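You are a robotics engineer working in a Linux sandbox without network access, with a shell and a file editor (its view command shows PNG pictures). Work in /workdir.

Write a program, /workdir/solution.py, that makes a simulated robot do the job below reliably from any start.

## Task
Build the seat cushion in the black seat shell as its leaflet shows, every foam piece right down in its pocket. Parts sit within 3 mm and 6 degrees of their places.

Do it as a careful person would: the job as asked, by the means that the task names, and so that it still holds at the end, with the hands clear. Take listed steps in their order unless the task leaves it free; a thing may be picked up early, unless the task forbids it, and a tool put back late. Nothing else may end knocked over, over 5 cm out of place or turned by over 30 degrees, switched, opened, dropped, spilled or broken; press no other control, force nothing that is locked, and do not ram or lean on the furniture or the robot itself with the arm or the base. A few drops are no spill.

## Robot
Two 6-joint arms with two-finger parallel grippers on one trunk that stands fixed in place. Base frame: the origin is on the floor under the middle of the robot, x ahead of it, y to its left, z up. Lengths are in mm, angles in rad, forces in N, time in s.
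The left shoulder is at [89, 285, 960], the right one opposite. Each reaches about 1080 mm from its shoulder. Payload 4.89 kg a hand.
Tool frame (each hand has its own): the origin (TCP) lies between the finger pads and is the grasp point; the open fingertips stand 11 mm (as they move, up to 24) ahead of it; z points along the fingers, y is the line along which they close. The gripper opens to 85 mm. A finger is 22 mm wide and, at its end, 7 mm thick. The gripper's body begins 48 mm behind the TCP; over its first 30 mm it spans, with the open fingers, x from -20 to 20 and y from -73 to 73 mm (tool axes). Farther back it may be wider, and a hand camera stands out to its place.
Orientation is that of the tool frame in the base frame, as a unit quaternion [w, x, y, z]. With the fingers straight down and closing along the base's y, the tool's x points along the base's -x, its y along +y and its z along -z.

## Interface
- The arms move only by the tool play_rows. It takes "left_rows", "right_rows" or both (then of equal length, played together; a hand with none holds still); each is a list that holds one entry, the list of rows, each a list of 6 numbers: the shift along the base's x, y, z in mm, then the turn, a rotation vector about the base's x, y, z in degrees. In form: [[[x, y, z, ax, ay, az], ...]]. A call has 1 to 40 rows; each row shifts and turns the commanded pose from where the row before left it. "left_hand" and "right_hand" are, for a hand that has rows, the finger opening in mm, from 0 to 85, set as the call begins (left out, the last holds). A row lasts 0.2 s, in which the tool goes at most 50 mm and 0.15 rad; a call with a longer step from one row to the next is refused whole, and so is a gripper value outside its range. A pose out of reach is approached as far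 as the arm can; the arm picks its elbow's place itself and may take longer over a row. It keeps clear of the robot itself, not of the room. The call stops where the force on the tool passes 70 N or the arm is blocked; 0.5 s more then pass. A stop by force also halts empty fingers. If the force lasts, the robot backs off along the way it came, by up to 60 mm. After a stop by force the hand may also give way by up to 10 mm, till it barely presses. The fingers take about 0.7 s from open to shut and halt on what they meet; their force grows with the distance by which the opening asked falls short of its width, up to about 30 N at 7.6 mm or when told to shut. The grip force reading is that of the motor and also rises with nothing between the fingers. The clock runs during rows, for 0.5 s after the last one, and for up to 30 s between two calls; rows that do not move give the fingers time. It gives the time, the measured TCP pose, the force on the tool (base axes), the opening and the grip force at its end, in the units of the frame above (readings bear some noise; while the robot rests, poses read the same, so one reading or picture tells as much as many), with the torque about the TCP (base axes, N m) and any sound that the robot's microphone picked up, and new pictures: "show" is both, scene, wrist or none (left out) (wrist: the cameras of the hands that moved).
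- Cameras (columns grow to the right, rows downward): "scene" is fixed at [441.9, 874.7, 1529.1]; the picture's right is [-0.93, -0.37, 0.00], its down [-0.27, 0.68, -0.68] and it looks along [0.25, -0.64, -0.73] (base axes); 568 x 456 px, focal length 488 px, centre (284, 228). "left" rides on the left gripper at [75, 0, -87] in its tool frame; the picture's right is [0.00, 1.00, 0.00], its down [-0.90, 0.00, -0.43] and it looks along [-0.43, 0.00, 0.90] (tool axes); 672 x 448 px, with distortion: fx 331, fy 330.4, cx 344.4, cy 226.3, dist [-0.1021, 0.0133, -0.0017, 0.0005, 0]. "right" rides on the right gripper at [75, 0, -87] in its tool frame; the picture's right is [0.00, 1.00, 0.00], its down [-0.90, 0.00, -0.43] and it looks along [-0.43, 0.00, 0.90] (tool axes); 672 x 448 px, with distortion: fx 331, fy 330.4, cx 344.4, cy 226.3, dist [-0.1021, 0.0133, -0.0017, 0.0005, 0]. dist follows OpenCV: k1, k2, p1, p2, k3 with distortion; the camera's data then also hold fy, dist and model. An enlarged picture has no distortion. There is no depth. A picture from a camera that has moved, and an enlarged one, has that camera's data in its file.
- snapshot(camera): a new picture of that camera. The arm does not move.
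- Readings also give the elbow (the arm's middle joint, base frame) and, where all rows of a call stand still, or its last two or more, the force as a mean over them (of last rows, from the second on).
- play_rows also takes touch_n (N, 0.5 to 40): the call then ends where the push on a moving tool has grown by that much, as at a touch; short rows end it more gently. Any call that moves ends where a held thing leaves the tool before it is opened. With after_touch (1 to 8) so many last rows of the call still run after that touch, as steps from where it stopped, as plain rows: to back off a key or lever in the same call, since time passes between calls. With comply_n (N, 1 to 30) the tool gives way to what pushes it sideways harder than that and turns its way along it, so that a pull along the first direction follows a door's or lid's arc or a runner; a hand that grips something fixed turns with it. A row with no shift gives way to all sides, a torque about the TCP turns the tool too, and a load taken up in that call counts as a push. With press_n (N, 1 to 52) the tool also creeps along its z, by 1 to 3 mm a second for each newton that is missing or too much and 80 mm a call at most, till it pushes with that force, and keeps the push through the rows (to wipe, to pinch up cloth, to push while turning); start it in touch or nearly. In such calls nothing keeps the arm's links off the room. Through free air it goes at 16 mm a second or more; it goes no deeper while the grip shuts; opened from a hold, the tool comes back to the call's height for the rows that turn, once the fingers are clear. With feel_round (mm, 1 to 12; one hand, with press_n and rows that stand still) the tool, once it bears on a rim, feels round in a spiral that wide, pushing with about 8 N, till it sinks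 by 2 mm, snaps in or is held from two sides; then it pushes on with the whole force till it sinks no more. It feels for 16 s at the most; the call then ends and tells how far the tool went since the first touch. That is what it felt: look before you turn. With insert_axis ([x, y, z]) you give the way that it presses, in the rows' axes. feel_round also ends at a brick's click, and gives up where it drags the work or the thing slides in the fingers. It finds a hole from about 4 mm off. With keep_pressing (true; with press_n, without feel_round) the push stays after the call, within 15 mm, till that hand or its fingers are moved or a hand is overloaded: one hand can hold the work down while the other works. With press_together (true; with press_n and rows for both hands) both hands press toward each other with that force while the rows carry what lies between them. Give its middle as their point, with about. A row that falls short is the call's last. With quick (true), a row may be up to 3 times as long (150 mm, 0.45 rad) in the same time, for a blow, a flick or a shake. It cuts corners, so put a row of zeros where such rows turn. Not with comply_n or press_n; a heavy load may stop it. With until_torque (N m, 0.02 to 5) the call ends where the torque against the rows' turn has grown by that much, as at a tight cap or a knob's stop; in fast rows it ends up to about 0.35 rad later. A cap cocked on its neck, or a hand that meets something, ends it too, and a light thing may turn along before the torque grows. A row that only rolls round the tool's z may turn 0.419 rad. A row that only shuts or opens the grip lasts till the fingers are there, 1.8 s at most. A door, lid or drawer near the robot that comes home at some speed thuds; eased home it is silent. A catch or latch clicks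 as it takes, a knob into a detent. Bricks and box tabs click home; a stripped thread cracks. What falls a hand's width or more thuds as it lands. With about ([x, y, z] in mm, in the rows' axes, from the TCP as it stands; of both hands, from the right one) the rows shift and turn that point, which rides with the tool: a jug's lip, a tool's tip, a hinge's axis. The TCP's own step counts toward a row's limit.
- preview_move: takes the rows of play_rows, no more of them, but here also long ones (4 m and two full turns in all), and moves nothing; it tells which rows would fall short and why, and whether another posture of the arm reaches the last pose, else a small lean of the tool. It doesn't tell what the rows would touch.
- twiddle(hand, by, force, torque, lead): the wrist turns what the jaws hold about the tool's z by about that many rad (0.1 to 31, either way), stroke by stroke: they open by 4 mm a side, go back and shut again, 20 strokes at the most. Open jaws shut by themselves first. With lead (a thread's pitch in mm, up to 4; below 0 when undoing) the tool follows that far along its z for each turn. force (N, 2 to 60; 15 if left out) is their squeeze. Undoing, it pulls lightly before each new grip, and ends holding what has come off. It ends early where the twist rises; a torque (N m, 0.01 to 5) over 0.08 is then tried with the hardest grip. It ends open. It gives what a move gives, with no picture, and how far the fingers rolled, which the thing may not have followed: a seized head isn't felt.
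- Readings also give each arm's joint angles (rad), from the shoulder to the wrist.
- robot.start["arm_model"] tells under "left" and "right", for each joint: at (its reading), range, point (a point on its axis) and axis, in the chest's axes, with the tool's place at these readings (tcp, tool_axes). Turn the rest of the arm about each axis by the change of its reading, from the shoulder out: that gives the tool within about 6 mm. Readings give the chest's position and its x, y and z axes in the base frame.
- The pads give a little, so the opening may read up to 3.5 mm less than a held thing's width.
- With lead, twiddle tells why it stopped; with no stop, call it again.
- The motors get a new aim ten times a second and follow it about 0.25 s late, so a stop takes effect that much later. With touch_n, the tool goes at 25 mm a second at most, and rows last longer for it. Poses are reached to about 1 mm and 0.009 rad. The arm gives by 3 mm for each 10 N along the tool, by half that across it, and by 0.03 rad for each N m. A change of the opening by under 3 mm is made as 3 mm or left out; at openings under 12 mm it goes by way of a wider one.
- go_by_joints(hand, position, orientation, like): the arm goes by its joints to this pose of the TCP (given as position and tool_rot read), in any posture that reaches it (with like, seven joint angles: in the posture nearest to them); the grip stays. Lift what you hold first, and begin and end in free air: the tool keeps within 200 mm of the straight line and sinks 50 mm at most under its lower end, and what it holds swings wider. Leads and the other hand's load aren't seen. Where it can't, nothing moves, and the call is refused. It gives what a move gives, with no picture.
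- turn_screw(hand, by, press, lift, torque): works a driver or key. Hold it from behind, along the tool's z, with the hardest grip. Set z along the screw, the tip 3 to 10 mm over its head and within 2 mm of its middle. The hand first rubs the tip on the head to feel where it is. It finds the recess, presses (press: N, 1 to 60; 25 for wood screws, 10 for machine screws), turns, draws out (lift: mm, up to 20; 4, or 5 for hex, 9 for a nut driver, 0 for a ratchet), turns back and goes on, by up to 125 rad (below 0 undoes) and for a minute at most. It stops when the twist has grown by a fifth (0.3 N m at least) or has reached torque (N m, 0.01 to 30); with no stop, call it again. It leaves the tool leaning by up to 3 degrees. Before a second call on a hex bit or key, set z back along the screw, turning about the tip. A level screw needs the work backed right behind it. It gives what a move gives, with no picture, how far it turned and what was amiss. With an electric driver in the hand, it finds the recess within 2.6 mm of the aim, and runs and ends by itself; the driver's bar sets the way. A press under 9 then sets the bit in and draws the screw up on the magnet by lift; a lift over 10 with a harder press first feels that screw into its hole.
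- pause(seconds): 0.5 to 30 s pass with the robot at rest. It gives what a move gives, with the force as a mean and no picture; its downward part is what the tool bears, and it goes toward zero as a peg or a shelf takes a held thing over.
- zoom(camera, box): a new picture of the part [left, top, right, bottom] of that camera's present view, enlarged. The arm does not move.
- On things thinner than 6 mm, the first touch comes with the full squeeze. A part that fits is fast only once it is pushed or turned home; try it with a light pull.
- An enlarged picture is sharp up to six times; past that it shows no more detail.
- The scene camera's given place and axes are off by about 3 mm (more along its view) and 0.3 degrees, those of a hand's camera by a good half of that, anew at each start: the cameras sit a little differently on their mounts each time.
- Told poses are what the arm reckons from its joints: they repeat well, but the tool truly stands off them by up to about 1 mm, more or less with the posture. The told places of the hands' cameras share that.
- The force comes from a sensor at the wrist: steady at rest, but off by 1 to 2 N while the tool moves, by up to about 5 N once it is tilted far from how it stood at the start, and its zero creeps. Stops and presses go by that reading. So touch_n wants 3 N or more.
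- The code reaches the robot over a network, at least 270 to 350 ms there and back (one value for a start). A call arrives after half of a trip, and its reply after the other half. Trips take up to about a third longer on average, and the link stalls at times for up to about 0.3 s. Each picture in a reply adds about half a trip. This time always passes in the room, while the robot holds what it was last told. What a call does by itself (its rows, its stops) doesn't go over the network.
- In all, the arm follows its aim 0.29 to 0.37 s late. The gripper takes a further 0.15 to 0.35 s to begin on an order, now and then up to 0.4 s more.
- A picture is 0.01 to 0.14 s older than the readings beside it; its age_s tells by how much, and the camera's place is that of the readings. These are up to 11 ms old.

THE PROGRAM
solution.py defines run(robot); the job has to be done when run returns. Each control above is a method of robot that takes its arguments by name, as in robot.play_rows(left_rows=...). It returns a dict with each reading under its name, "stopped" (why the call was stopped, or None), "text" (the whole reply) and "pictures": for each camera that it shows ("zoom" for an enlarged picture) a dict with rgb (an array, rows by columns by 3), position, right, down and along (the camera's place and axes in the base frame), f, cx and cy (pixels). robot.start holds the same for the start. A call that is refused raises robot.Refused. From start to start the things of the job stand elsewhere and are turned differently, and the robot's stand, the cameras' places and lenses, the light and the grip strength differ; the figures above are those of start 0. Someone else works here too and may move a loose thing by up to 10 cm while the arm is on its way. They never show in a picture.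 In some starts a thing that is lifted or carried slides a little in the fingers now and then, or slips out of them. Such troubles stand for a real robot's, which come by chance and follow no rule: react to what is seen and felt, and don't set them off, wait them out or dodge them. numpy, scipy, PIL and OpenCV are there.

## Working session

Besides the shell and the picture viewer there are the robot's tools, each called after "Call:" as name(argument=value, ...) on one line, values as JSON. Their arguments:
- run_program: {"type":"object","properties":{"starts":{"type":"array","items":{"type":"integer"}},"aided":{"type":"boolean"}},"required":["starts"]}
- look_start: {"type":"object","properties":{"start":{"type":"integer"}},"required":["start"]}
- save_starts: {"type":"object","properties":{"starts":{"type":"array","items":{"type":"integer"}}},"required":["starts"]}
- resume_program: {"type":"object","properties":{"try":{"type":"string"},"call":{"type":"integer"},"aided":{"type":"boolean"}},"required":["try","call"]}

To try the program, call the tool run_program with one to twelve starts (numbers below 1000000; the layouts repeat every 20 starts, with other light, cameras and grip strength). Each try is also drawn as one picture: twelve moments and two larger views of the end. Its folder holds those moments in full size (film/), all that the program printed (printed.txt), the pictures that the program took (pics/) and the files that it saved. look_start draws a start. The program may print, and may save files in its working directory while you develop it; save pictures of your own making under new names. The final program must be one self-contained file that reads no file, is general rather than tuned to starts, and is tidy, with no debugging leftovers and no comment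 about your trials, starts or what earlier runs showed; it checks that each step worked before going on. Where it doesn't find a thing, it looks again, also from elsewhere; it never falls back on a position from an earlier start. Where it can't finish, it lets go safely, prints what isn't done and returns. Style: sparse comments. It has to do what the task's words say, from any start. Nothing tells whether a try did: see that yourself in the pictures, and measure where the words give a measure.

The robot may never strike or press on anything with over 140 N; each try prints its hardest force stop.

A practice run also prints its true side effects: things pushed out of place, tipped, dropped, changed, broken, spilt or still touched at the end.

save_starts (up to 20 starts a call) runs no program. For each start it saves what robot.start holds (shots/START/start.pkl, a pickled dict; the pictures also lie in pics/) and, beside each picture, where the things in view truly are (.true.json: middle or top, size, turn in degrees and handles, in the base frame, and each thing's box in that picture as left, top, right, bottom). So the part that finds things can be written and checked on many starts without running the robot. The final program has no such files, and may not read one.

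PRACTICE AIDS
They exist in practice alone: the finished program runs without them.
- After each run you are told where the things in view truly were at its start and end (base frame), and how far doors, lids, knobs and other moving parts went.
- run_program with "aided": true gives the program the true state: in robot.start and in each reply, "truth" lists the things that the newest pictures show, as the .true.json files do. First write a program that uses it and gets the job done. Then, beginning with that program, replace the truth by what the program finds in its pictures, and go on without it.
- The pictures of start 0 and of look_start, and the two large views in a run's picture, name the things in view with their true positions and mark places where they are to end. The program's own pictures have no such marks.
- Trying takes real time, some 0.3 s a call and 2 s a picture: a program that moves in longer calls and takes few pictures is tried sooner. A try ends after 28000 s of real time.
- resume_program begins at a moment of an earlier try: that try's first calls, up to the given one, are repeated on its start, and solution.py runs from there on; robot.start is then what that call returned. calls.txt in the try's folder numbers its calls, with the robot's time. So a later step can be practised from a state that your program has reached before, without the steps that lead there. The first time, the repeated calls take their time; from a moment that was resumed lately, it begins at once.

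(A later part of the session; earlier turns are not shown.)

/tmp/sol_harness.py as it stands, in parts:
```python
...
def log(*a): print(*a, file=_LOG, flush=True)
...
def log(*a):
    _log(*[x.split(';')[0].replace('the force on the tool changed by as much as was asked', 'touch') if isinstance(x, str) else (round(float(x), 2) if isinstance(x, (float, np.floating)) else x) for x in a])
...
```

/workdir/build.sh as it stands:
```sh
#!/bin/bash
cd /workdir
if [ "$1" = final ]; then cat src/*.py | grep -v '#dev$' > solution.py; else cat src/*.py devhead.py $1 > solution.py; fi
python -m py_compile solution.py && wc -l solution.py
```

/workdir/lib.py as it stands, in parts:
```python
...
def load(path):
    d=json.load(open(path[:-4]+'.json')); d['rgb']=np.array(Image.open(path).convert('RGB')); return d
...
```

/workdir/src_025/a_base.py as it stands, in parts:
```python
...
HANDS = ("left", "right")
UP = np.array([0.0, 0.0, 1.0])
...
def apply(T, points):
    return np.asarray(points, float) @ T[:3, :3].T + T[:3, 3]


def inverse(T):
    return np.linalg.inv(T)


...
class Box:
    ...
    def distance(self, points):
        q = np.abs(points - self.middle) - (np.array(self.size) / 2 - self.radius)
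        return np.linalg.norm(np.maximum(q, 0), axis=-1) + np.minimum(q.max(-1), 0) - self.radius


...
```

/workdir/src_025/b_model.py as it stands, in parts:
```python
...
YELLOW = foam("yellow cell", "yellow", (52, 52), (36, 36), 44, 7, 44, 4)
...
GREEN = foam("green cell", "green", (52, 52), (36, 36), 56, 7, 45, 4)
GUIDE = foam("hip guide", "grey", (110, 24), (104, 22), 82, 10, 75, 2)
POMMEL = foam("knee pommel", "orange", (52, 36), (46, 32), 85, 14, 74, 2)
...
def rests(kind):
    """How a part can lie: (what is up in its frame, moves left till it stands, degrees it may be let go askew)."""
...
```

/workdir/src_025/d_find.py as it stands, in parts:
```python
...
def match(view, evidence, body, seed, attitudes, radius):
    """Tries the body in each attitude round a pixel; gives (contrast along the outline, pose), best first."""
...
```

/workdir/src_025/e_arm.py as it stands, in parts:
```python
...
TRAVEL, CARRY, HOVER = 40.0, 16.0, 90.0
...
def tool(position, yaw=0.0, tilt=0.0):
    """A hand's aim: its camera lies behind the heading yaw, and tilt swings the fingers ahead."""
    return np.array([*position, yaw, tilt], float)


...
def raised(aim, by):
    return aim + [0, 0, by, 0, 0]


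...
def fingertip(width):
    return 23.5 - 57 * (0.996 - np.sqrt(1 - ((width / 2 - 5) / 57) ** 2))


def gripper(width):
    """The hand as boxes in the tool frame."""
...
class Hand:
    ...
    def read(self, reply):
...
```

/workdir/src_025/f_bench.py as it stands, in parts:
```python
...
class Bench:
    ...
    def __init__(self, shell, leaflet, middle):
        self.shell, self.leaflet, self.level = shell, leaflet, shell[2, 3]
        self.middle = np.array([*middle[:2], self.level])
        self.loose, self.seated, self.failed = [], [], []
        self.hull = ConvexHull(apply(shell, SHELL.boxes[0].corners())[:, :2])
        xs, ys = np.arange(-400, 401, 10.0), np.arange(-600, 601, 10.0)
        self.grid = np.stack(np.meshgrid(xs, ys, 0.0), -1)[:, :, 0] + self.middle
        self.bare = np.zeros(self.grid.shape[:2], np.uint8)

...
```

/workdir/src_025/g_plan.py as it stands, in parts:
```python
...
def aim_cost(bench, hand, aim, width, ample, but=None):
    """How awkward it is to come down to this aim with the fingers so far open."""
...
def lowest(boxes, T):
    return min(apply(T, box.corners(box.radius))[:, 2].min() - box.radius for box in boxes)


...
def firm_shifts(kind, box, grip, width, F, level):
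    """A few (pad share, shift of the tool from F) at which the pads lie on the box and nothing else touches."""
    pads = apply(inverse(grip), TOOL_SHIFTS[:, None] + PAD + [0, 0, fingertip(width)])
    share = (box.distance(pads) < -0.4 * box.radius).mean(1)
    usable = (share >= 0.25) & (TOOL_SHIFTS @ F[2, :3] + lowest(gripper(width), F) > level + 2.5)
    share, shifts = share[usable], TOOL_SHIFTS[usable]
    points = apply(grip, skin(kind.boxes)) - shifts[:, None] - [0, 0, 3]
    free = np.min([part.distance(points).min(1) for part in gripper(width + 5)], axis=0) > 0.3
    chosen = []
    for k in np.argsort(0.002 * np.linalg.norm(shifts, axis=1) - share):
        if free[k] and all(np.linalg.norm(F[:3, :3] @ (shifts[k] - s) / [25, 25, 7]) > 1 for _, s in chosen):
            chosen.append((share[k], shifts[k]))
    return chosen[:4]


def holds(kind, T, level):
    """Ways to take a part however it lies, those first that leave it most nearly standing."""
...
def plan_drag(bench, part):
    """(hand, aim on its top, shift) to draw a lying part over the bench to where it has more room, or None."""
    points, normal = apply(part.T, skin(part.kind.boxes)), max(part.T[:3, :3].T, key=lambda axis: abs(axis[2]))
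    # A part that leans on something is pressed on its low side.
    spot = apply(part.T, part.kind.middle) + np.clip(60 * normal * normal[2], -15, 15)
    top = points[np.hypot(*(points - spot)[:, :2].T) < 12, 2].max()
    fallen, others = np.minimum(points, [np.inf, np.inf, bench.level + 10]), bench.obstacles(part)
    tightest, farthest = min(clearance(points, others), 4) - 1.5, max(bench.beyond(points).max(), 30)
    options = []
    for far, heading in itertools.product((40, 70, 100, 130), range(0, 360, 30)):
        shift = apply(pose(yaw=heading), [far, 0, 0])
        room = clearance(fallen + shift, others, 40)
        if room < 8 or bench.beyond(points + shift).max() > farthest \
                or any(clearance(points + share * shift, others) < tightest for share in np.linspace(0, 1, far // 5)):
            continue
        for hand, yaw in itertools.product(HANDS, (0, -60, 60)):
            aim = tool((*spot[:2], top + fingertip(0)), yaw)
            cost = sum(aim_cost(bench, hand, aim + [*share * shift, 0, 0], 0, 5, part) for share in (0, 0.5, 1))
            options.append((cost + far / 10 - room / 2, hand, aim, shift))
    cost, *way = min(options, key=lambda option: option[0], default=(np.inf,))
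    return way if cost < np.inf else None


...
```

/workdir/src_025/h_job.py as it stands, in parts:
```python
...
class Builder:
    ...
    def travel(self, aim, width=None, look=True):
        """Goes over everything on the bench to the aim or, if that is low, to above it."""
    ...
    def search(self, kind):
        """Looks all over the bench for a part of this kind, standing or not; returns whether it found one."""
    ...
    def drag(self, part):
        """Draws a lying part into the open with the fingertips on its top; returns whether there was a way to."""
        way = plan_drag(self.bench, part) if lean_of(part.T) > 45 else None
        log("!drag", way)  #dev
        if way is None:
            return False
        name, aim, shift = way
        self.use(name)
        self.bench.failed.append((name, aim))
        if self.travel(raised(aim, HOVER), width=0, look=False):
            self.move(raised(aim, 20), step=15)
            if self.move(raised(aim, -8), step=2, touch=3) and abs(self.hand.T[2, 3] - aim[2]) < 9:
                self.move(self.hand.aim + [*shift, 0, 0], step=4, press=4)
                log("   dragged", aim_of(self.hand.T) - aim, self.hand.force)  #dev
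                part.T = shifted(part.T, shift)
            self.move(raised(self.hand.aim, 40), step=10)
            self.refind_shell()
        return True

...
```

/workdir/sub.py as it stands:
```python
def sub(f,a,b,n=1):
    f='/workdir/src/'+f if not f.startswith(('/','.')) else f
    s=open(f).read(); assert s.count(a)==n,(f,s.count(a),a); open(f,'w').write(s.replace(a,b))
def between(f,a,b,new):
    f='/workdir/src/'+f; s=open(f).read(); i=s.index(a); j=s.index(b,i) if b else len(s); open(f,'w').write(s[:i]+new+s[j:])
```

```bash
cd /workdir; ls runs | tail -20; for r in runs/025*; do echo $r; grep -n -E "rescue|shut|set down|DROP|hover|examine|stopped" $r/log.txt | head -40; done; echo; grep -h -A3 -E "!rescue grey" runs/*/log.txt | grep -E "rescue|shut" | tail -60
```

```text
021_start306
021_start309
021_start310
021_start311
021_start320
021_start323
021_start327
021_start333
022_start235
022_start238
022_start341
022_start344
022_start346
022_start349
022_start350
022_start352
023_start341
023_start349
024_start341
025_start349
runs/025_start349
1:!examine grey [484.  98. 740.]
8:!rescue grey lean 92.96 ('left', array([482.9 ,  85.84, 812.93, -89.49, -60.  ]), 0, 22, np.float64(52.000000000000064))
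9:  pic left 491.2 rescue [482.9   85.84 902.93 -89.49 -60.  ]
10:   hover [ 1.5  -0.5   0.47] 0.98 82
11:   shut 24.3 39.1
12:   stopped: stopped in row 12 (left hand): the held thing left the tool [496.6  200.8  936.2  -57.85 -30.61] 0.0 [-1.8  0.5 -0.9]
13:DROPPED hip guide [496.6  200.8  936.2  -57.85 -30.61]
14:!examine grey [496.6 200.8 936.2]
37:!examine grey [920.87 642.56 769.98]
46:!examine grey [ 931.2  -406.41  770.87]
56:!examine grey [890.67 656.66 825.2 ]
65:!examine grey [ 907.84 -395.24  795.84]
90:!examine grey [ 928.87 -406.56  769.59]
99:!examine grey [920.97 642.62 769.98]
108:!examine grey [883.69 654.39 836.72]
118:!examine grey [ 903.05 -394.98  796.25]

   shut 22.0 28.8
!rescue grey lean 104.63 None
!rescue grey lean 90.99 ('left', array([662.83, -62.87, 758.4 ,  19.18,  40.  ]), 1, 82, 85)
  pic left 470.2 rescue [662.83 -62.87 870.89  19.18  40.  ]
   shut 82.0 29.1
!rescue grey lean 92.96 ('right', array([ 587.48, -201.08,  814.2 ,  -59.76,  -50.  ]), 0, 22, np.float64(52.00000000000009))
  pic right 547.5 rescue [ 587.48 -201.08  904.2   -59.76  -50.  ]
!rescue grey lean 91.08 ('left', array([673.85, 228.74, 774.02,  -0.16,   0.  ]), 2, 82, 85)
  pic left 264.4 rescue [673.85 228.74 871.29  -0.16   0.  ]
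   shut 82.1 21.9
!rescue grey lean 90.99 ('left', array([512.35, 532.58, 758.41,  -0.36, -60.  ]), 1, 82, 85)
  pic left 317.9 rescue [512.35 532.58 871.29  -0.36 -60.  ]
   shut 82.5 21.8
!rescue grey lean 92.96 ('left', array([787.43, 287.99, 807.63,  58.7 ,  40.  ]), 0, 22, np.float64(52.000000000000135))
  pic left 464.7 rescue [787.43 287.99 897.63  58.7   40.  ]
   shut 24.4 21.2
!rescue grey lean 6.27 ('left', array([645.54,  90.53, 804.88,   0.65, -10.  ]), 0, 22, np.float64(32.28849330449383))
  pic left 568.2 rescue [645.54  90.53 894.88   0.65 -10.  ]
   shut 22.0 21.9
!rescue grey lean 90.8 ('left', array([745.71, 106.38, 774.87,   3.86,   0.  ]), 2, 82, 85)
  pic left 249.7 rescue [745.71 106.38 870.99   3.86   0.  ]
!rescue grey lean 91.51 ('right', array([745.76, 106.21, 774.82,   3.49,   0.  ]), 2, 82, 85)
  pic right 282.6 rescue [745.76 106.21 870.99   3.49   0.  ]
   shut 82.4 40.5
!rescue grey lean 90.99 ('right', array([456.96, 203.76, 758.5 , 150.71,  40.  ]), 1, 82, 85)
  pic right 335.5 rescue [456.96 203.76 870.99 150.71  40.  ]
   shut 81.9 40.5
!rescue grey lean 92.96 ('left', array([603.6 , 380.16, 794.34,  29.69, -60.  ]), 0, 22, np.float64(52.0000000000001))
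  pic left 412.9 rescue [603.6  380.16 890.58  29.69 -60.  ]
   shut 23.7 40.9
!rescue grey lean 6.5 ('right', array([680.72, -10.49, 804.56,  -0.13, -10.  ]), 0, 22, np.float64(32.19072117429459))
  pic right 580.1 rescue [680.72 -10.49 894.56  -0.13 -10.  ]
   shut 22.1 40.7
!rescue grey lean 106.81 None
!rescue grey lean 106.7 None
!rescue grey lean 106.52 None
!rescue grey lean 105.57 None
!rescue grey lean 105.99 None
!rescue grey lean 105.91 None
!rescue grey lean 105.89 None
!rescue grey lean 105.62 None
!rescue grey lean 105.75 None
!rescue grey lean 106.03 None
!rescue grey lean 106.32 None
!rescue grey lean 106.16 None
!rescue grey lean 106.94 None
!rescue grey lean 106.32 None
!rescue grey lean 106.02 None
!rescue grey lean 106.43 None
!rescue grey lean 106.4 None
!rescue grey lean 90.99 None
!rescue grey lean 90.99 ('right', array([614.74, 377.76, 758.7 ,  -0.23,  40.  ]), 1, 82, 85)
  pic right 928.5 rescue [614.74 377.76 871.19  -0.23  40.  ]
   shut 81.8 37.3
!rescue grey lean 92.96 ('left', array([462.99, 330.96, 794.54,  59.59, -60.  ]), 0, 22, np.float64(52.00000000000007))
  pic left 1002.5 rescue [462.99 330.96 890.78  59.59 -60.  ]
   shut 22.8 37.2
!rescue grey lean 92.96 ('left', array([482.9 ,  85.84, 812.93, -89.49, -60.  ]), 0, 22, np.float64(52.000000000000064))
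  pic left 491.2 rescue [482.9   85.84 902.93 -89.49 -60.  ]
   shut 24.3 39.1
```

```bash
cd /workdir; python - <<'EOF'
import glob,re
for f in sorted(glob.glob('runs/*/log.txt')):
    if int(f[5:8])<13: continue
    L=open(f).read().split('\n')
    for i,l in enumerate(L):
        if l.startswith('!rescue') and 'None' not in l:
            rest=[]
            for m in L[i+1:i+14]:
                if m.startswith(('!rescue','plan')): break
                if re.search('shut|set down|DROP',m): rest.append(' '.join(m.split()[:3]))
            m=re.match(r"!rescue (\w+) lean ([\d.]+) \('(\w+)', array\(\[(.*?)\]\), (\d), (\d+)",l)
            if m:
                a=[float(x) for x in m[4].split(',')]
                print(f[5:17],m[1],m[2],'z',round(a[2]),'tilt',a[4],'mv',m[5],'w',m[6],rest)
EOF
python - <<'EOF'
import glob,re,collections,numpy as np
D=collections.defaultdict(list)
for f in sorted(glob.glob('/workdir/runs/021*/log.txt')):
    k=None
    for l in open(f):
        if l.startswith('plan'): k=' '.join(l.split()[1:3])
        if l.startswith('!rescue'): k=None
        if 'shut' in l and k: D[k].append(float(l.split()[1]))
for k,v in D.items(): print(k,np.percentile(v,[0,10,50,90,100]))
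EOF
```

```text
017_start223 grey 25.0 z 810 tilt 40.0 mv 0 w 22 ['shut 22.1 40.5', 'set down -1.51']
017_start227 grey 6.57 z 807 tilt 10.0 mv 0 w 22 []
017_start227 grey 6.91 z 807 tilt -10.0 mv 0 w 22 ['shut 22.1 42.5', 'set down -1.51']
017_start227 grey 107.04 z 765 tilt -30.0 mv 2 w 82 []
017_start227 grey 106.98 z 765 tilt 10.0 mv 2 w 82 []
017_start227 grey 107.31 z 766 tilt 10.0 mv 2 w 82 []
017_start227 grey 107.23 z 767 tilt -20.0 mv 2 w 82 []
017_start227 grey 107.13 z 766 tilt 10.0 mv 2 w 82 []
017_start227 grey 107.77 z 766 tilt -40.0 mv 2 w 82 []
017_start227 grey 108.01 z 766 tilt 10.0 mv 2 w 82 []
017_start227 grey 107.42 z 767 tilt -40.0 mv 2 w 82 []
017_start227 grey 108.22 z 767 tilt -40.0 mv 2 w 82 []
017_start227 grey 107.68 z 766 tilt 10.0 mv 2 w 82 ['shut 54.7 42.7', 'DROPPED hip guide']
017_start227 grey 105.06 z 769 tilt -30.0 mv 2 w 82 ['shut 41.5 40.2']
017_start227 grey 92.21 z 758 tilt 30.0 mv 1 w 82 []
017_start227 grey 90.98 z 757 tilt 30.0 mv 1 w 82 []
017_start227 grey 90.82 z 758 tilt -50.0 mv 1 w 82 ['shut 81.9 42.0', 'set down -2.07']
017_start227 grey 92.65 z 785 tilt -60.0 mv 0 w 22 ['shut 22.4 42.6', 'set down 2.84']
017_start227 orange 91.1 z 774 tilt 30.0 mv 0 w 46 ['shut 45.9 42.8', 'set down 0.44']
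017_start232 grey 6.32 z 804 tilt -10.0 mv 0 w 22 ['shut 22.0 25.6', 'set down 0.61']
017_start232 orange 90.64 z 785 tilt -40.0 mv 0 w 46 ['shut 46.0 25.7', 'set down 1.81']
017_start233 grey 92.56 z 757 tilt 20.0 mv 1 w 82 []
017_start233 grey 92.14 z 757 tilt 20.0 mv 1 w 82 ['shut 82.8 35.9', 'set down 2.75']
017_start233 grey 92.74 z 813 tilt -50.0 mv 0 w 22 ['shut 24.5 35.1', 'set down -2.25']
017_start233 grey 92.88 z 805 tilt 40.0 mv 0 w 22 ['shut 24.5 35.0', 'set down -2.79']
017_start233 orange 107.09 z 781 tilt 0.0 mv 1 w 32 ['shut 32.4 35.6', 'set down 0.4']
017_start233 orange 92.19 z 770 tilt 30.0 mv 0 w 32 ['shut 31.9 36.2', 'set down -2.9']
017_start235 grey 6.23 z 812 tilt 10.0 mv 0 w 22 ['shut 21.9 38.5', 'set down -1.33']
017_start236 grey 6.41 z 812 tilt 10.0 mv 0 w 22 ['shut 22.1 34.5', 'set down -0.65']
017_start236 grey 24.7 z 817 tilt -60.0 mv 0 w 22 ['shut 22.7 34.6', 'set down -1.76']
017_start236 orange 90.34 z 792 tilt -40.0 mv 0 w 46 ['shut 46.1 34.1', 'set down 0.22']
017_start238 grey 22.97 z 811 tilt -50.0 mv 0 w 22 ['shut 23.2 31.2', 'set down 107.04', 'set down 106.34', 'set down 106.24']
019_start223 grey 90.79 z 753 tilt 0.0 mv 2 w 82 ['shut 81.8 40.4', 'set down -3.09']
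019_start223 grey 92.49 z 755 tilt 0.0 mv 2 w 82 ['shut 81.8 40.5', 'set down -1.69']
019_start223 grey 91.41 z 754 tilt 0.0 mv 2 w 82 ['shut 81.8 40.4', 'set down -3.19']
019_start223 grey 93.74 z 755 tilt 0.0 mv 2 w 82 ['shut 81.8 40.8', 'set down 2.31']
019_start223 grey 93.5 z 757 tilt 30.0 mv 1 w 82 ['shut 82.5 40.7', 'set down 4.26']
019_start223 grey 92.61 z 806 tilt 40.0 mv 0 w 22 ['shut 24.4 40.0', 'set down 1.15']
020_start223 grey 90.99 z 757 tilt 30.0 mv 1 w 82 ['shut 81.8 40.3', 'set down 2.22']
020_start223 grey 92.96 z 807 tilt 40.0 mv 0 w 22 ['shut 24.4 40.5', 'set down 1.02']
021_start306 yellow 0.23 z 797 tilt 0.0 mv 0 w 36 ['shut 27.6 19.3', 'set down 5.61']
022_start235 grey 6.83 z 808 tilt -10.0 mv 0 w 22 ['shut 21.9 37.8', 'set down -0.6']
022_start235 orange 15.57 z 793 tilt 0.0 mv 0 w 46 ['shut 60.8 32.7']
022_start235 orange 14.99 z 805 tilt 0.0 mv 0 w 46 ['shut 46.4 35.1', 'set down 4.61']
022_start344 grey 6.44 z 804 tilt 10.0 mv 0 w 22 ['shut 22.0 19.4', 'set down -1.6']
022_start344 orange 15.9 z 793 tilt -10.0 mv 0 w 32 ['shut 40.9 16.7']
022_start344 orange 15.9 z 810 tilt -10.0 mv 0 w 32 ['shut 31.9 19.2', 'set down -0.1']
022_start346 grey 89.0 z 760 tilt 30.0 mv 1 w 82 ['shut 82.0 29.3', 'set down 0.21']
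022_start346 grey 92.96 z 805 tilt -50.0 mv 0 w 22 ['shut 24.8 28.7', 'set down -0.01']
022_start346 grey 90.99 z 758 tilt 40.0 mv 1 w 82 ['shut 82.0 29.2', 'set down -2.31']
022_start346 grey 92.96 z 807 tilt 40.0 mv 0 w 22 ['shut 24.4 29.2', 'set down -1.18']
022_start346 orange 0.12 z 799 tilt 0.0 mv 0 w 46 ['shut 60.8 24.4']
022_start346 orange 0.2 z 810 tilt 0.0 mv 0 w 46 ['shut 49.7 28.1']
022_start346 orange 0.12 z 823 tilt 0.0 mv 0 w 46 ['shut 46.0 29.9', 'set down 0.51']
022_start349 grey 6.57 z 805 tilt 10.0 mv 0 w 22 ['shut 22.1 40.2', 'set down -0.8']
022_start349 grey 90.99 z 758 tilt 40.0 mv 1 w 82 []
022_start349 grey 90.99 z 758 tilt 40.0 mv 1 w 82 ['shut 82.4 40.7', 'set down 2.39']
022_start349 grey 92.96 z 813 tilt -60.0 mv 0 w 22 ['shut 24.3 39.8', 'set down 26.5', 'set down 26.4', 'set down 26.5']
022_start350 grey 6.75 z 807 tilt 10.0 mv 0 w 22 ['shut 22.0 28.8', 'set down 8.32']
022_start350 grey 90.99 z 758 tilt 40.0 mv 1 w 82 ['shut 82.0 29.1', 'set down -0.05']
022_start350 grey 92.96 z 814 tilt -50.0 mv 0 w 22 ['shut 24.4 28.0', 'set down -2.18']
022_start350 orange 15.0 z 793 tilt 0.0 mv 0 w 46 ['shut 59.6 24.4']
022_start350 orange 14.85 z 805 tilt 0.0 mv 0 w 46 ['shut 52.4 26.1']
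022_start352 grey 91.08 z 774 tilt 0.0 mv 2 w 82 ['shut 82.1 21.9', 'set down 0.02']
022_start352 grey 90.99 z 758 tilt -60.0 mv 1 w 82 ['shut 82.5 21.8', 'set down 1.2']
022_start352 grey 92.96 z 808 tilt 40.0 mv 0 w 22 ['shut 24.4 21.2', 'set down 1.42']
022_start352 grey 6.27 z 805 tilt -10.0 mv 0 w 22 ['shut 22.0 21.9', 'set down -0.79']
023_start341 orange 14.59 z 793 tilt 0.0 mv 0 w 46 ['shut 58.1 31.1']
023_start341 orange 13.98 z 805 tilt 0.0 mv 0 w 46 ['shut 46.9 30.3', 'set down 4.91']
023_start349 grey 90.8 z 775 tilt 0.0 mv 2 w 82 []
023_start349 grey 91.51 z 775 tilt 0.0 mv 2 w 82 ['shut 82.4 40.5', 'set down 1.81']
023_start349 grey 90.99 z 758 tilt 40.0 mv 1 w 82 ['shut 81.9 40.5', 'set down 1.55']
023_start349 grey 92.96 z 794 tilt -60.0 mv 0 w 22 ['shut 23.7 40.9', 'set down -1.59']
023_start349 grey 6.5 z 805 tilt -10.0 mv 0 w 22 ['shut 22.1 40.7', 'set down -0.5']
023_start349 orange 15.18 z 793 tilt 0.0 mv 0 w 46 ['shut 59.2 34.3']
024_start341 green 0.0 z 780 tilt 0.0 mv 0 w 36 ['shut 24.4 37.8', 'set down -0.29']
024_start341 grey 90.99 z 759 tilt 40.0 mv 1 w 82 ['shut 81.8 37.3', 'set down -1.75']
024_start341 grey 92.96 z 795 tilt -60.0 mv 0 w 22 ['shut 22.8 37.2', 'set down -0.59']
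025_start349 grey 92.96 z 813 tilt -60.0 mv 0 w 22 ['shut 24.3 39.1', 'DROPPED hip guide']
blue cell [24.8 24.8 26.  26.7 27.6]
yellow cell [25.2  25.46 26.7  27.6  28.  ]
green cell [24.  24.1 25.5 26.5 26.7]
hip guide [21.9 21.9 22.  22.1 22.1]
knee pommel [31.9 32.  32.  32.1 32.1]
```

```bash
cd /workdir; cat > tq.py <<'EOF'
from lib import *
for kind in (YELLOW,GREEN,GUIDE,POMMEL):
  for k,(up,mv,_) in enumerate(rests(kind)):
    if k==3 or k==5: continue
    T=np.eye(4); T[:3,:3]=Rotation.align_vectors([UP],[up])[0].as_matrix(); T[:3,3]=[0,0,-lowest(kind.boxes,T)]
    H=holds(kind,T,0)
    print(kind.colour,'rest',k,mv,len(H), ' | '.join(f"{h.cost:.1f} m{h.moves} {h.aim[2:].round()} w{h.load.width} {apply(inverse(h.load.grip),[0,0,0]).round()}" for h in H[:3]))
EOF
python tq.py > /tmp/before.txt
python - <<'EOF'
from sub import *
sub('g_plan.py','''    free = np.min([part.distance(points).min(1) for part in gripper(width + 5)], axis=0) > 0.3
''','''    free, pads_only = (np.min([part.distance(points).min(1) for part in gripper(width + extra)], axis=0) > 0.3
                       for extra in (5, 1))
    # What the knuckles pinch, or the pads by its foot alone, can swing in the grip.
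    share = np.where(pads_only, share, share / 3)
''')
EOF
python tq.py > /tmp/after.txt; paste -d'\n' /tmp/before.txt /tmp/after.txt
```

```text
yellow rest 0 0 88 1.0 m0 [ 40. -90.   0.] w36 [-0.  0. 40.] | 1.0 m0 [40. 90.  0.] w36 [-0. -0. 40.] | 1.0 m0 [40. -0.  0.] w36 [-0.  0. 40.]
yellow rest 0 0 88 1.0 m0 [ 40. -90.   0.] w36 [-0.  0. 40.] | 1.0 m0 [40. 90.  0.] w36 [-0. -0. 40.] | 1.0 m0 [40. -0.  0.] w36 [-0.  0. 40.]
yellow rest 1 2 172 18.8 m1 [ 40.  90. -60.] w52 [-0.  5.  4.] | 18.8 m1 [ 40. -90. -60.] w52 [-0. -5.  4.] | 18.8 m1 [  40. -180.  -60.] w52 [ 5. -0.  4.]
yellow rest 1 2 176 18.9 m1 [ 38.  90. -60.] w52 [-0. 13.  6.] | 18.9 m1 [ 38. -90. -60.] w52 [ -0. -13.   6.] | 18.9 m1 [  38. -180.  -60.] w52 [13. -0.  6.]
yellow rest 2 1 99 3.5 m0 [  26. -180.  -60.] w36 [10. -0. 38.] | 3.9 m0 [  34. -180.  -60.] w36 [18. -0. 38.] | 4.1 m0 [28.  0. 40.] w36 [ 9.  0. 32.]
yellow rest 2 1 98 3.5 m0 [  26. -180.  -60.] w36 [10. -0. 38.] | 3.9 m0 [  34. -180.  -60.] w36 [18. -0. 38.] | 4.5 m0 [32.  0. 40.] w36 [15.  0. 34.]
yellow rest 4 1 99 3.5 m0 [ 26. -90. -60.] w36 [ 0. 10. 38.] | 3.9 m0 [ 34. -90. -60.] w36 [ 0. 18. 38.] | 4.1 m0 [28. 90. 40.] w36 [-0.  9. 32.]
yellow rest 4 1 98 3.5 m0 [ 26. -90. -60.] w36 [ 0. 10. 38.] | 3.9 m0 [ 34. -90. -60.] w36 [ 0. 18. 38.] | 4.5 m0 [32. 90. 40.] w36 [-0. 15. 34.]
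green rest 0 0 152 0.0 m0 [ 40. -90.   0.] w36 [-0.  0. 40.] | 0.0 m0 [40. 90.  0.] w36 [-0. -0. 40.] | 0.0 m0 [40. -0.  0.] w36 [-0.  0. 40.]
green rest 0 0 160 0.7 m0 [ 46. -90.   0.] w36 [-0.  0. 46.] | 0.7 m0 [46. 90.  0.] w36 [-0. -0. 46.] | 0.7 m0 [46. -0.  0.] w36 [-0.  0. 46.]
green rest 1 2 172 19.1 m1 [ 52.  90. -60.] w52 [-0.  5.  4.] | 19.1 m1 [ 52. -90. -60.] w52 [-0. -5.  4.] | 19.1 m1 [ 52.   0. -60.] w52 [-5.  0.  4.]
green rest 1 2 176 19.3 m1 [ 50.  90. -60.] w52 [-0. 13.  6.] | 19.3 m1 [ 50. -90. -60.] w52 [ -0. -13.   6.] | 19.3 m1 [ 50.   0. -60.] w52 [-13.   0.   6.]
green rest 2 1 120 2.3 m0 [  23. -180.  -60.] w36 [ 4. -0. 41.] | 2.9 m0 [  31. -180.  -60.] w36 [12. -0. 41.] | 3.5 m0 [  26. -180.  -50.] w36 [ 6. -0. 40.]
green rest 2 1 114 2.8 m0 [  26. -180.  -60.] w36 [ 8. -0. 45.] | 3.4 m0 [  37. -180.  -60.] w36 [17. -0. 37.] | 3.6 m0 [28.  0. 40.] w36 [ 8.  0. 39.]
green rest 4 1 120 2.3 m0 [ 23. -90. -60.] w36 [ 0.  4. 41.] | 2.9 m0 [ 31. -90. -60.] w36 [ 0. 12. 41.] | 3.5 m0 [ 26. -90. -50.] w36 [ 0.  6. 40.]
green rest 4 1 114 2.8 m0 [ 26. -90. -60.] w36 [ 0.  8. 45.] | 3.4 m0 [ 37. -90. -60.] w36 [ 0. 17. 37.] | 3.6 m0 [28. 90. 40.] w36 [-0.  8. 39.]
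grey rest 0 0 88 0.0 m0 [41. -0.  0.] w22 [ 0.  0. 41.] | 0.0 m0 [53. -0.  0.] w22 [-0.  0. 53.] | 0.0 m0 [47. -0.  0.] w22 [18.  0. 47.]
grey rest 0 0 88 0.0 m0 [65. -0.  0.] w22 [-0.  0. 65.] | 0.0 m0 [65. -0.  0.] w22 [30.  0. 65.] | 0.0 m0 [65. -0.  0.] w22 [-30.   0.  65.]
grey rest 1 2 176 17.4 m1 [ 53.   0. -60.] w22 [-21.   0.  29.] | 17.4 m1 [ 43.   0. -60.] w22 [-27.   0.  39.] | 17.4 m1 [ 63.   0. -60.] w22 [-15.   0.  19.]
grey rest 1 2 176 17.7 m1 [ 30.   0. -60.] w22 [-41.   0.  52.] | 17.7 m1 [  30. -180.  -60.] w22 [41. -0. 52.] | 17.9 m1 [ 38.   0. -60.] w22 [-43.   0.  44.]
grey rest 2 1 255 1.5 m0 [  54. -180.  -60.] w22 [ 1. -0. 54.] | 1.5 m0 [  46. -180.  -60.] w22 [-7. -0. 53.] | 1.5 m0 [  63. -180.  -60.] w22 [10. -0. 56.]
grey rest 2 1 259 1.7 m0 [  90. -180.  -60.] w22 [38. -0. 66.] | 1.9 m0 [  50. -180.  -60.] w22 [-2. -0. 71.] | 1.9 m0 [  28. -180.  -60.] w22 [-24.  -0.  71.]
grey rest 4 2 42 19.5 m1 [  18. -180.  -60.] w82 [-10.   6.  41.] | 19.5 m1 [  18. -180.  -60.] w82 [25.  7. 41.] | 19.5 m1 [ 18.   0. -60.] w82 [10.  6. 41.]
grey rest 4 2 42 20.2 m1 [  18. -180.  -60.] w82 [-10.   6.  41.] | 20.2 m1 [  18. -180.  -60.] w82 [25.  7. 41.] | 20.2 m1 [ 18.   0. -60.] w82 [10.  6. 41.]
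orange rest 0 0 176 0.0 m0 [ 42. -90.   0.] w46 [-0.  0. 42.] | 0.0 m0 [ 54. -90.   0.] w46 [-0.  0. 54.] | 0.0 m0 [42. 90.  0.] w46 [-0. -0. 42.]
orange rest 0 0 176 0.0 m0 [66. -0.  0.] w32 [-0.  0. 66.] | 0.0 m0 [ 66. 180.   0.] w32 [ 0. -0. 66.] | 0.5 m0 [ 66. -90.   0.] w46 [-0.  0. 66.]
orange rest 1 2 250 17.7 m1 [ 29.   0. -50.] w32 [-3.  0. 56.] | 17.7 m1 [  29. -180.  -50.] w32 [ 3. -0. 56.] | 18.3 m1 [ 37.   0. -50.] w32 [-12.   0.  48.]
orange rest 1 2 268 17.9 m1 [ 35.   0. -60.] w32 [-11.   0.  50.] | 17.9 m1 [  35. -180.  -60.] w32 [11. -0. 50.] | 18.1 m1 [ 43.   0. -60.] w32 [-13.   0.  42.]
orange rest 2 1 148 1.7 m0 [  27. -180.  -60.] w32 [ 3. -0. 48.] | 2.0 m0 [  35. -180.  -60.] w32 [10.  0. 36.] | 2.3 m0 [  36. -180.  -60.] w32 [13. -0. 63.]
orange rest 2 1 153 1.9 m0 [  26. -180.  -60.] w32 [ 3. -0. 69.] | 2.3 m0 [  36. -180.  -60.] w32 [13. -0. 63.] | 2.7 m0 [  31. -180.  -50.] w32 [ 8. -0. 68.]
orange rest 4 1 88 2.4 m0 [ 23. -90. -60.] w46 [ 0.  6. 53.] | 3.2 m0 [ 25. -90. -50.] w46 [ 0.  8. 51.] | 3.3 m0 [ 30. -90. -60.] w46 [ 0. 13. 41.]
orange rest 4 1 88 2.4 m0 [ 23. -90. -60.] w46 [ 0.  6. 53.] | 3.2 m0 [ 25. -90. -50.] w46 [ 0.  8. 51.] | 3.3 m0 [ 30. -90. -60.] w46 [ 0. 13. 41.]
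```

```bash
cd /workdir; python - <<'EOF'
from sub import *
sub('g_plan.py','''    # What the knuckles pinch, or the pads by its foot alone, can swing in the grip.
    share = np.where(pads_only, share, share / 3)
''','''    if kind in (GUIDE, POMMEL):
        # A firm part that is pinched by the knuckles, or by its foot alone, can swing in the grip.
        share = np.where(pads_only, share, share / 3)
''')
sub('f_bench.py','self.loose, self.seated, self.failed = [], [], []\n','self.loose, self.seated = [], []\n        self.failed, self.drawn = [], []   # aims and drags that have been tried\n')
sub('g_plan.py','''        for hand, yaw in itertools.product(HANDS, (0, -60, 60)):
            aim = tool((*spot[:2], top + fingertip(0)), yaw)
            cost = sum(aim_cost(bench, hand, aim + [*share * shift, 0, 0], 0, 5, part) for share in (0, 0.5, 1))
            options.append((cost + far / 10 - room / 2, hand, aim, shift))
''','''        repeats = sum(np.hypot(*(at - spot)[:2]) < 20 and by @ shift > 0.9 * far * np.linalg.norm(by)
                      for at, by in bench.drawn)
        for hand, yaw in itertools.product(HANDS, (0, -60, 60)):
            aim = tool((*spot[:2], top + fingertip(0)), yaw)
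            cost = sum(aim_cost(bench, hand, aim + [*share * shift, 0, 0], 0, 5, part) for share in (0, 0.5, 1))
            options.append((cost + far / 10 - room / 2 + 10 * repeats, hand, aim, shift))
''')
sub('h_job.py','''        self.bench.failed.append((name, aim))
        if self.travel(raised(aim, HOVER), width=0, look=False):''','''        self.bench.failed.append((name, aim))
        self.bench.drawn.append((aim[:3], shift))
        if self.travel(raised(aim, HOVER), width=0, look=False):''')
EOF
cat mkres.py; python mkres.py 022_start349 458.6 grey 484 98 13 && ./build.sh "hrec.py hres.py"
```

```text
from lib import *
import sys
run,t,colour,x,y,nxt=sys.argv[1:]; R=records('runs/'+run); r=min(R,key=lambda r:abs(r['t']-float(t))); seq=sum(STEPS,[])
n=re.findall(r'-?\d+\.?\d*',open(f'runs/{run}/log.txt').readline().split('[')[2]); v=np.array(n,float)
L=np.eye(4); L[:3,3]=v[:3]; L[:3,:3]=Rotation.from_rotvec(v[3:],degrees=True).as_matrix()
TT=true_things(int(run.split('start')[1]))
d=dict(shell=r['shell'].tolist(),leaflet=L.tolist(),middle=r['shell'][:3,3].tolist(),hull=[T[:2,3].tolist() for _,T in TT],
  seated=[next(k for k,(_,q) in enumerate(seq) if np.allclose(p,q)) for _,p in r['seated']],loose=[(c,T.tolist()) for c,T in r['loose']],hand=r['hand'],
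  err={h:float([0]+[q['err'] for q in R if q['hand']==h and q['t']<=r['t']][-1:])[-1] if 0 else float(([0]+[q['err'] for q in R if q['hand']==h and q['t']<=r['t']])[-1]) for h in HANDS},kind=colour,spot=[float(x),float(y),740],next=int(nxt))
open('hrec.py','w').write('REC = '+repr(d)+'\n')
1893 solution.py
```

Call:
resume_program(try="022_start349", call=152)

```text
start 349: the program ran to its end; ended at 570 s after 29 calls; force stops 0; side effects: none; picture: runs/026_start349/film.png
truly, at the start (base frame, mm): black seat shell middle [626.0, 177.0, 748.0], turned -89.0 degrees; green foam cell middle [491.0, 387.0, 768.0], turned 180.0 degrees; blue foam cell middle [677.0, 507.0, 765.0], turned 35.0 degrees; green foam cell middle [825.0, -82.0, 768.0], turned 36.0 degrees; green foam cell middle [508.0, 538.0, 768.0], turned -157.0 degrees; green foam cell middle [489.0, -32.0, 768.0], turned 155.0 degrees; yellow foam cell middle [466.0, 307.0, 762.0], turned 4.0 degrees; blue foam cell middle [803.0, 276.0, 765.0], turned -139.0 degrees; blue foam cell middle [567.0, 396.0, 765.0], turned 70.0 degrees; yellow foam cell middle [606.0, -100.0, 762.0], turned -99.0 degrees; yellow foam cell middle [718.0, 416.0, 762.0], turned 119.0 degrees; blue foam cell middle [815.0, 474.0, 765.0], turned -121.0 degrees; grey hip guide middle [838.0, -219.0, 781.0], turned -54.0 degrees; grey hip guide middle [692.0, -173.0, 781.0], turned 92.0 degrees; orange knee pommel middle [720.0, -82.0, 782.0], turned 94.0 degrees; blue bearing carton middle [535.0, -310.0, 749.0], turned -89.0 degrees
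truly, at the end (base frame, mm): black seat shell middle [626.0, 178.0, 748.0], turned -89.0 degrees; green foam cell middle [649.0, 92.0, 774.0], turned -179.0 degrees; blue foam cell middle [677.0, 507.0, 765.0], turned 35.0 degrees; green foam cell middle [825.0, -82.0, 768.0], turned 36.0 degrees; green foam cell middle [508.0, 538.0, 768.0], turned -157.0 degrees; green foam cell middle [489.0, -32.0, 768.0], turned 155.0 degrees; yellow foam cell middle [466.0, 307.0, 762.0], turned 4.0 degrees; blue foam cell middle [703.0, 267.0, 771.0], turned -179.0 degrees; green foam cell middle [645.0, 266.0, 774.0], turned -89.0 degrees; blue foam cell middle [706.0, 93.0, 771.0], turned 91.0 degrees; yellow foam cell middle [598.0, -124.0, 762.0], turned -121.0 degrees; yellow foam cell middle [718.0, 416.0, 762.0], turned 119.0 degrees; blue foam cell middle [815.0, 474.0, 765.0], turned -121.0 degrees; grey hip guide middle [678.0, 48.0, 787.0], turned -89.0 degrees; grey hip guide middle [672.0, 310.0, 787.0], turned 91.0 degrees; orange knee pommel middle [746.0, -110.0, 757.0], turned 61.0 degrees
```

```bash
cd /workdir; grep -v "  pic " runs/026_start349/log.txt | cut -c1-200 | head -50; cat hres.py
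```

```text
!examine grey [484.  98. 740.]
   shell [-0.12 -0.33  0.24  0.02 -0.   -0.02] 0.73 174 [0.16 0.41 0.35]
   lying grey [484.59  94.04 802.27] [482.6  136.3  795.19  71.61 -71.13  68.08] lean 92.8 0.85 539 0.97
!rescue grey lean 92.96 ('left', array([482.93,  70.89, 829.73, -89.7 , -50.  ]), 0, 22, np.float64(52.00000000000006))
   hover [ 1.18 -0.19  0.12] 0.92 84
   shut 22.1 40.6
   stopped: stopped in row 39 (left hand): touch [544.9  430.6  816.9   -0.26  33.1 ] 22.1 [-2.4 -1.1  1. ]
   set down -1.41 [542.43 430.18 818.31   0.    32.96] False
plan hip guide ('left', array([597.56, 432.42, 814.99,  -0.05,   0.  ]), True, np.float64(0.6))
   low [ 0.61 -0.24 -1.47  0.    0.   -0.06] 0.83 147
   shut 22.1 40.7
   load [-0.04  0.83 -0.5  -0.67  0.22 -0.76] 0.8 99 w 22.1
   shell [-0.11  0.61  0.09 -0.08 -0.02  0.04] 0.97 446 [0.12 0.07 0.21]
   load [-0.19  1.33  0.24 -0.48  0.22 -0.06] 0.93 114 w 22.1
   shell [ 0.34  0.34 -0.06 -0.18 -0.02  0.05] 0.88 276 [0.09 0.13 0.22]
   stopped: stopped in row 11 (left hand): touch [677.8   47.8  820.8    1.37  -0.11] 22.1 [-0.1  0.4  0.6]
   depth [ 0.46 -0.4  -1.03  0.08 -0.33] [-0.1  0.4  0.6]
   shell [ 0.27  0.03 -0.07 -0.1   0.14 -0.  ] 0.96 577 [0.09 0.09 0.21]
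   seat grey [ 0.35 -0.29 -0.84 -0.19 -0.02  0.17] 1.0 113 True
def _build(self):
    r = REC; K = {k.colour: k for k in KINDS}; seq = list(itertools.chain(*STEPS))
    B = self.bench = Bench(np.array(r['shell']), np.array(r['leaflet']), np.array(r['middle']))
    B.hull = ConvexHull(np.array(r['hull']))
    B.seated = [seq[k] for k in r['seated']]
    B.loose = [Part(K[c], np.array(T), 300) for c, T in r['loose']]
    B.bare[:] = np.min([b.distance(apply(inverse(B.shell), B.grid + [0, 0, 3])) for b in SHELL.boxes], 0) > 0
    self.hand = self.hands[r['hand']]
    for h in HANDS: self.hands[h].mount_error, self.hands[h].sightings = r['err'][h], 1
    self.examine(K[r['kind']], np.array(r['spot']))
    self.fill(*seq[r['next']])
Builder.build = _build
```

View /workdir/runs/026_start349/film.png

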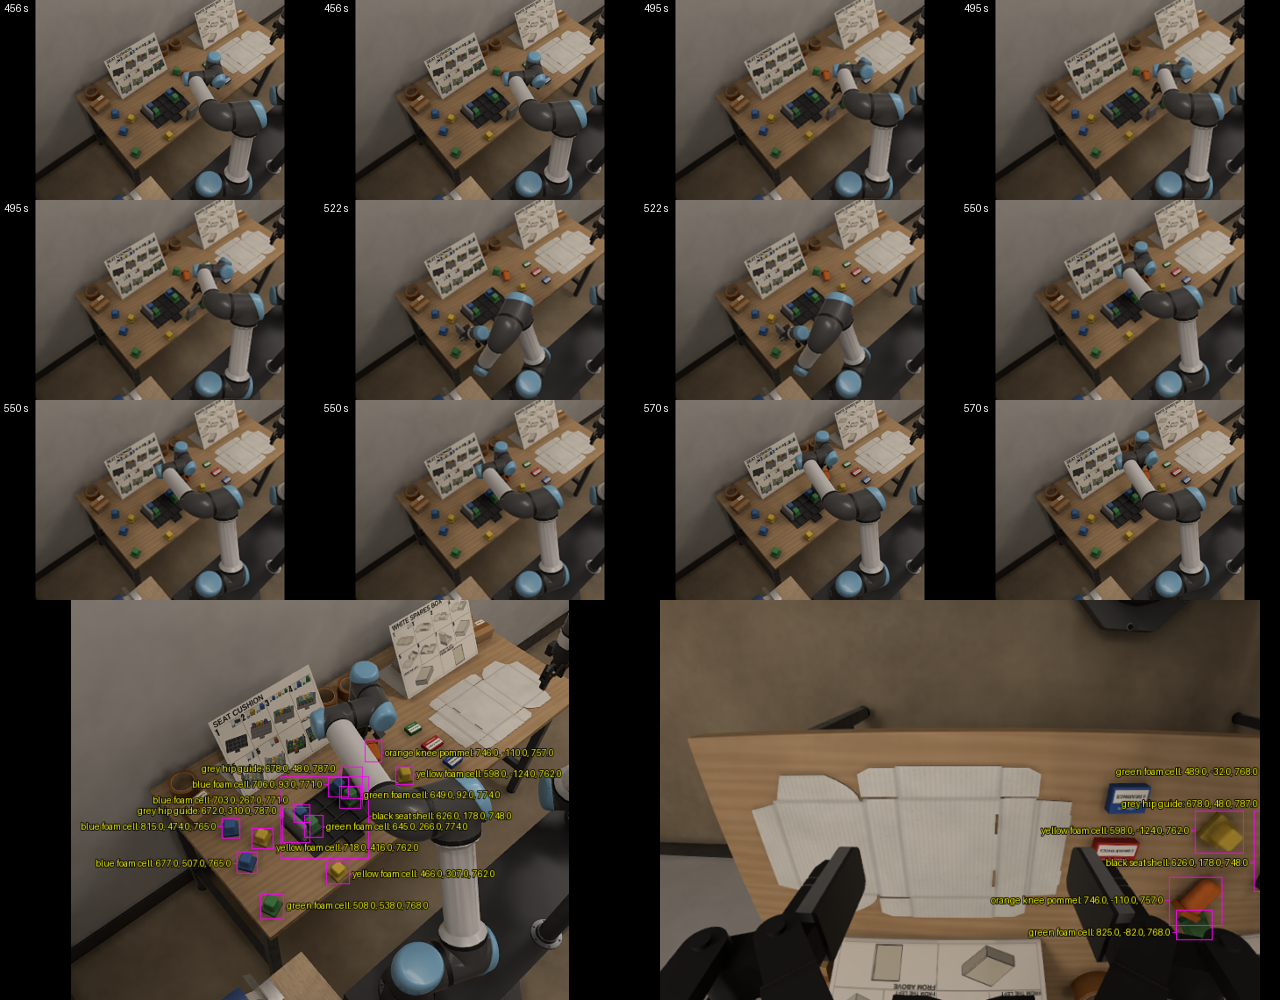

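```bash
cd /workdir; python mkres.py 022_start341 265 grey 628 330 12 && ./build.sh "hrec.py hres.py"
```

```text
1893 solution.py
```

Call:
resume_program(try="022_start341", call=91)

```text
start 341: the program ran to its end; ended at 973 s after 206 calls; force stops 0; side effects: none; picture: runs/027_start341/film.png
truly, at the start (base frame, mm): black seat shell middle [579.0, 160.0, 748.0], turned -90.0 degrees; green foam cell middle [555.0, 376.0, 768.0], turned 83.0 degrees; blue foam cell middle [562.0, 451.0, 765.0], turned -86.0 degrees; green foam cell middle [664.0, -146.0, 768.0], turned -102.0 degrees; green foam cell middle [644.0, 426.0, 768.0], turned 107.0 degrees; green foam cell middle [660.0, -44.0, 768.0], turned 158.0 degrees; yellow foam cell middle [461.0, 423.0, 762.0], turned 38.0 degrees; blue foam cell middle [466.0, 537.0, 765.0], turned -44.0 degrees; green foam cell middle [778.0, 74.0, 768.0], turned -155.0 degrees; blue foam cell middle [565.0, 546.0, 765.0], turned -161.0 degrees; yellow foam cell middle [768.0, -38.0, 762.0], turned -29.0 degrees; yellow foam cell middle [769.0, 207.0, 762.0], turned -6.0 degrees; blue foam cell middle [735.0, 528.0, 765.0], turned -18.0 degrees; grey hip guide middle [417.0, 90.0, 781.0], turned 14.0 degrees; grey hip guide middle [542.0, -115.0, 781.0], turned -86.0 degrees; orange knee pommel middle [867.0, -199.0, 782.0], turned 0.0 degrees
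truly, at the end (base frame, mm): black seat shell middle [579.0, 160.0, 748.0], turned -90.0 degrees; green foam cell middle [600.0, 73.0, 774.0], turned 90.0 degrees; blue foam cell middle [658.0, 247.0, 771.0], turned -90.0 degrees; green foam cell middle [664.0, -146.0, 768.0], turned -102.0 degrees; green foam cell middle [629.0, 461.0, 768.0], turned 90.0 degrees; green foam cell middle [600.0, 247.0, 774.0], turned -180.0 degrees; yellow foam cell middle [461.0, 423.0, 762.0], turned 38.0 degrees; blue foam cell middle [466.0, 537.0, 765.0], turned -44.0 degrees; green foam cell middle [778.0, 74.0, 768.0], turned -155.0 degrees; blue foam cell middle [658.0, 72.0, 771.0], turned 180.0 degrees; yellow foam cell middle [768.0, -38.0, 762.0], turned -29.0 degrees; yellow foam cell middle [769.0, 207.0, 762.0], turned -6.0 degrees; blue foam cell middle [735.0, 528.0, 765.0], turned -18.0 degrees; grey hip guide middle [417.0, 90.0, 781.0], turned 14.0 degrees; grey hip guide middle [629.0, 290.0, 787.0], turned -90.0 degrees; orange knee pommel middle [867.0, -199.0, 782.0], turned 0.0 degrees
```

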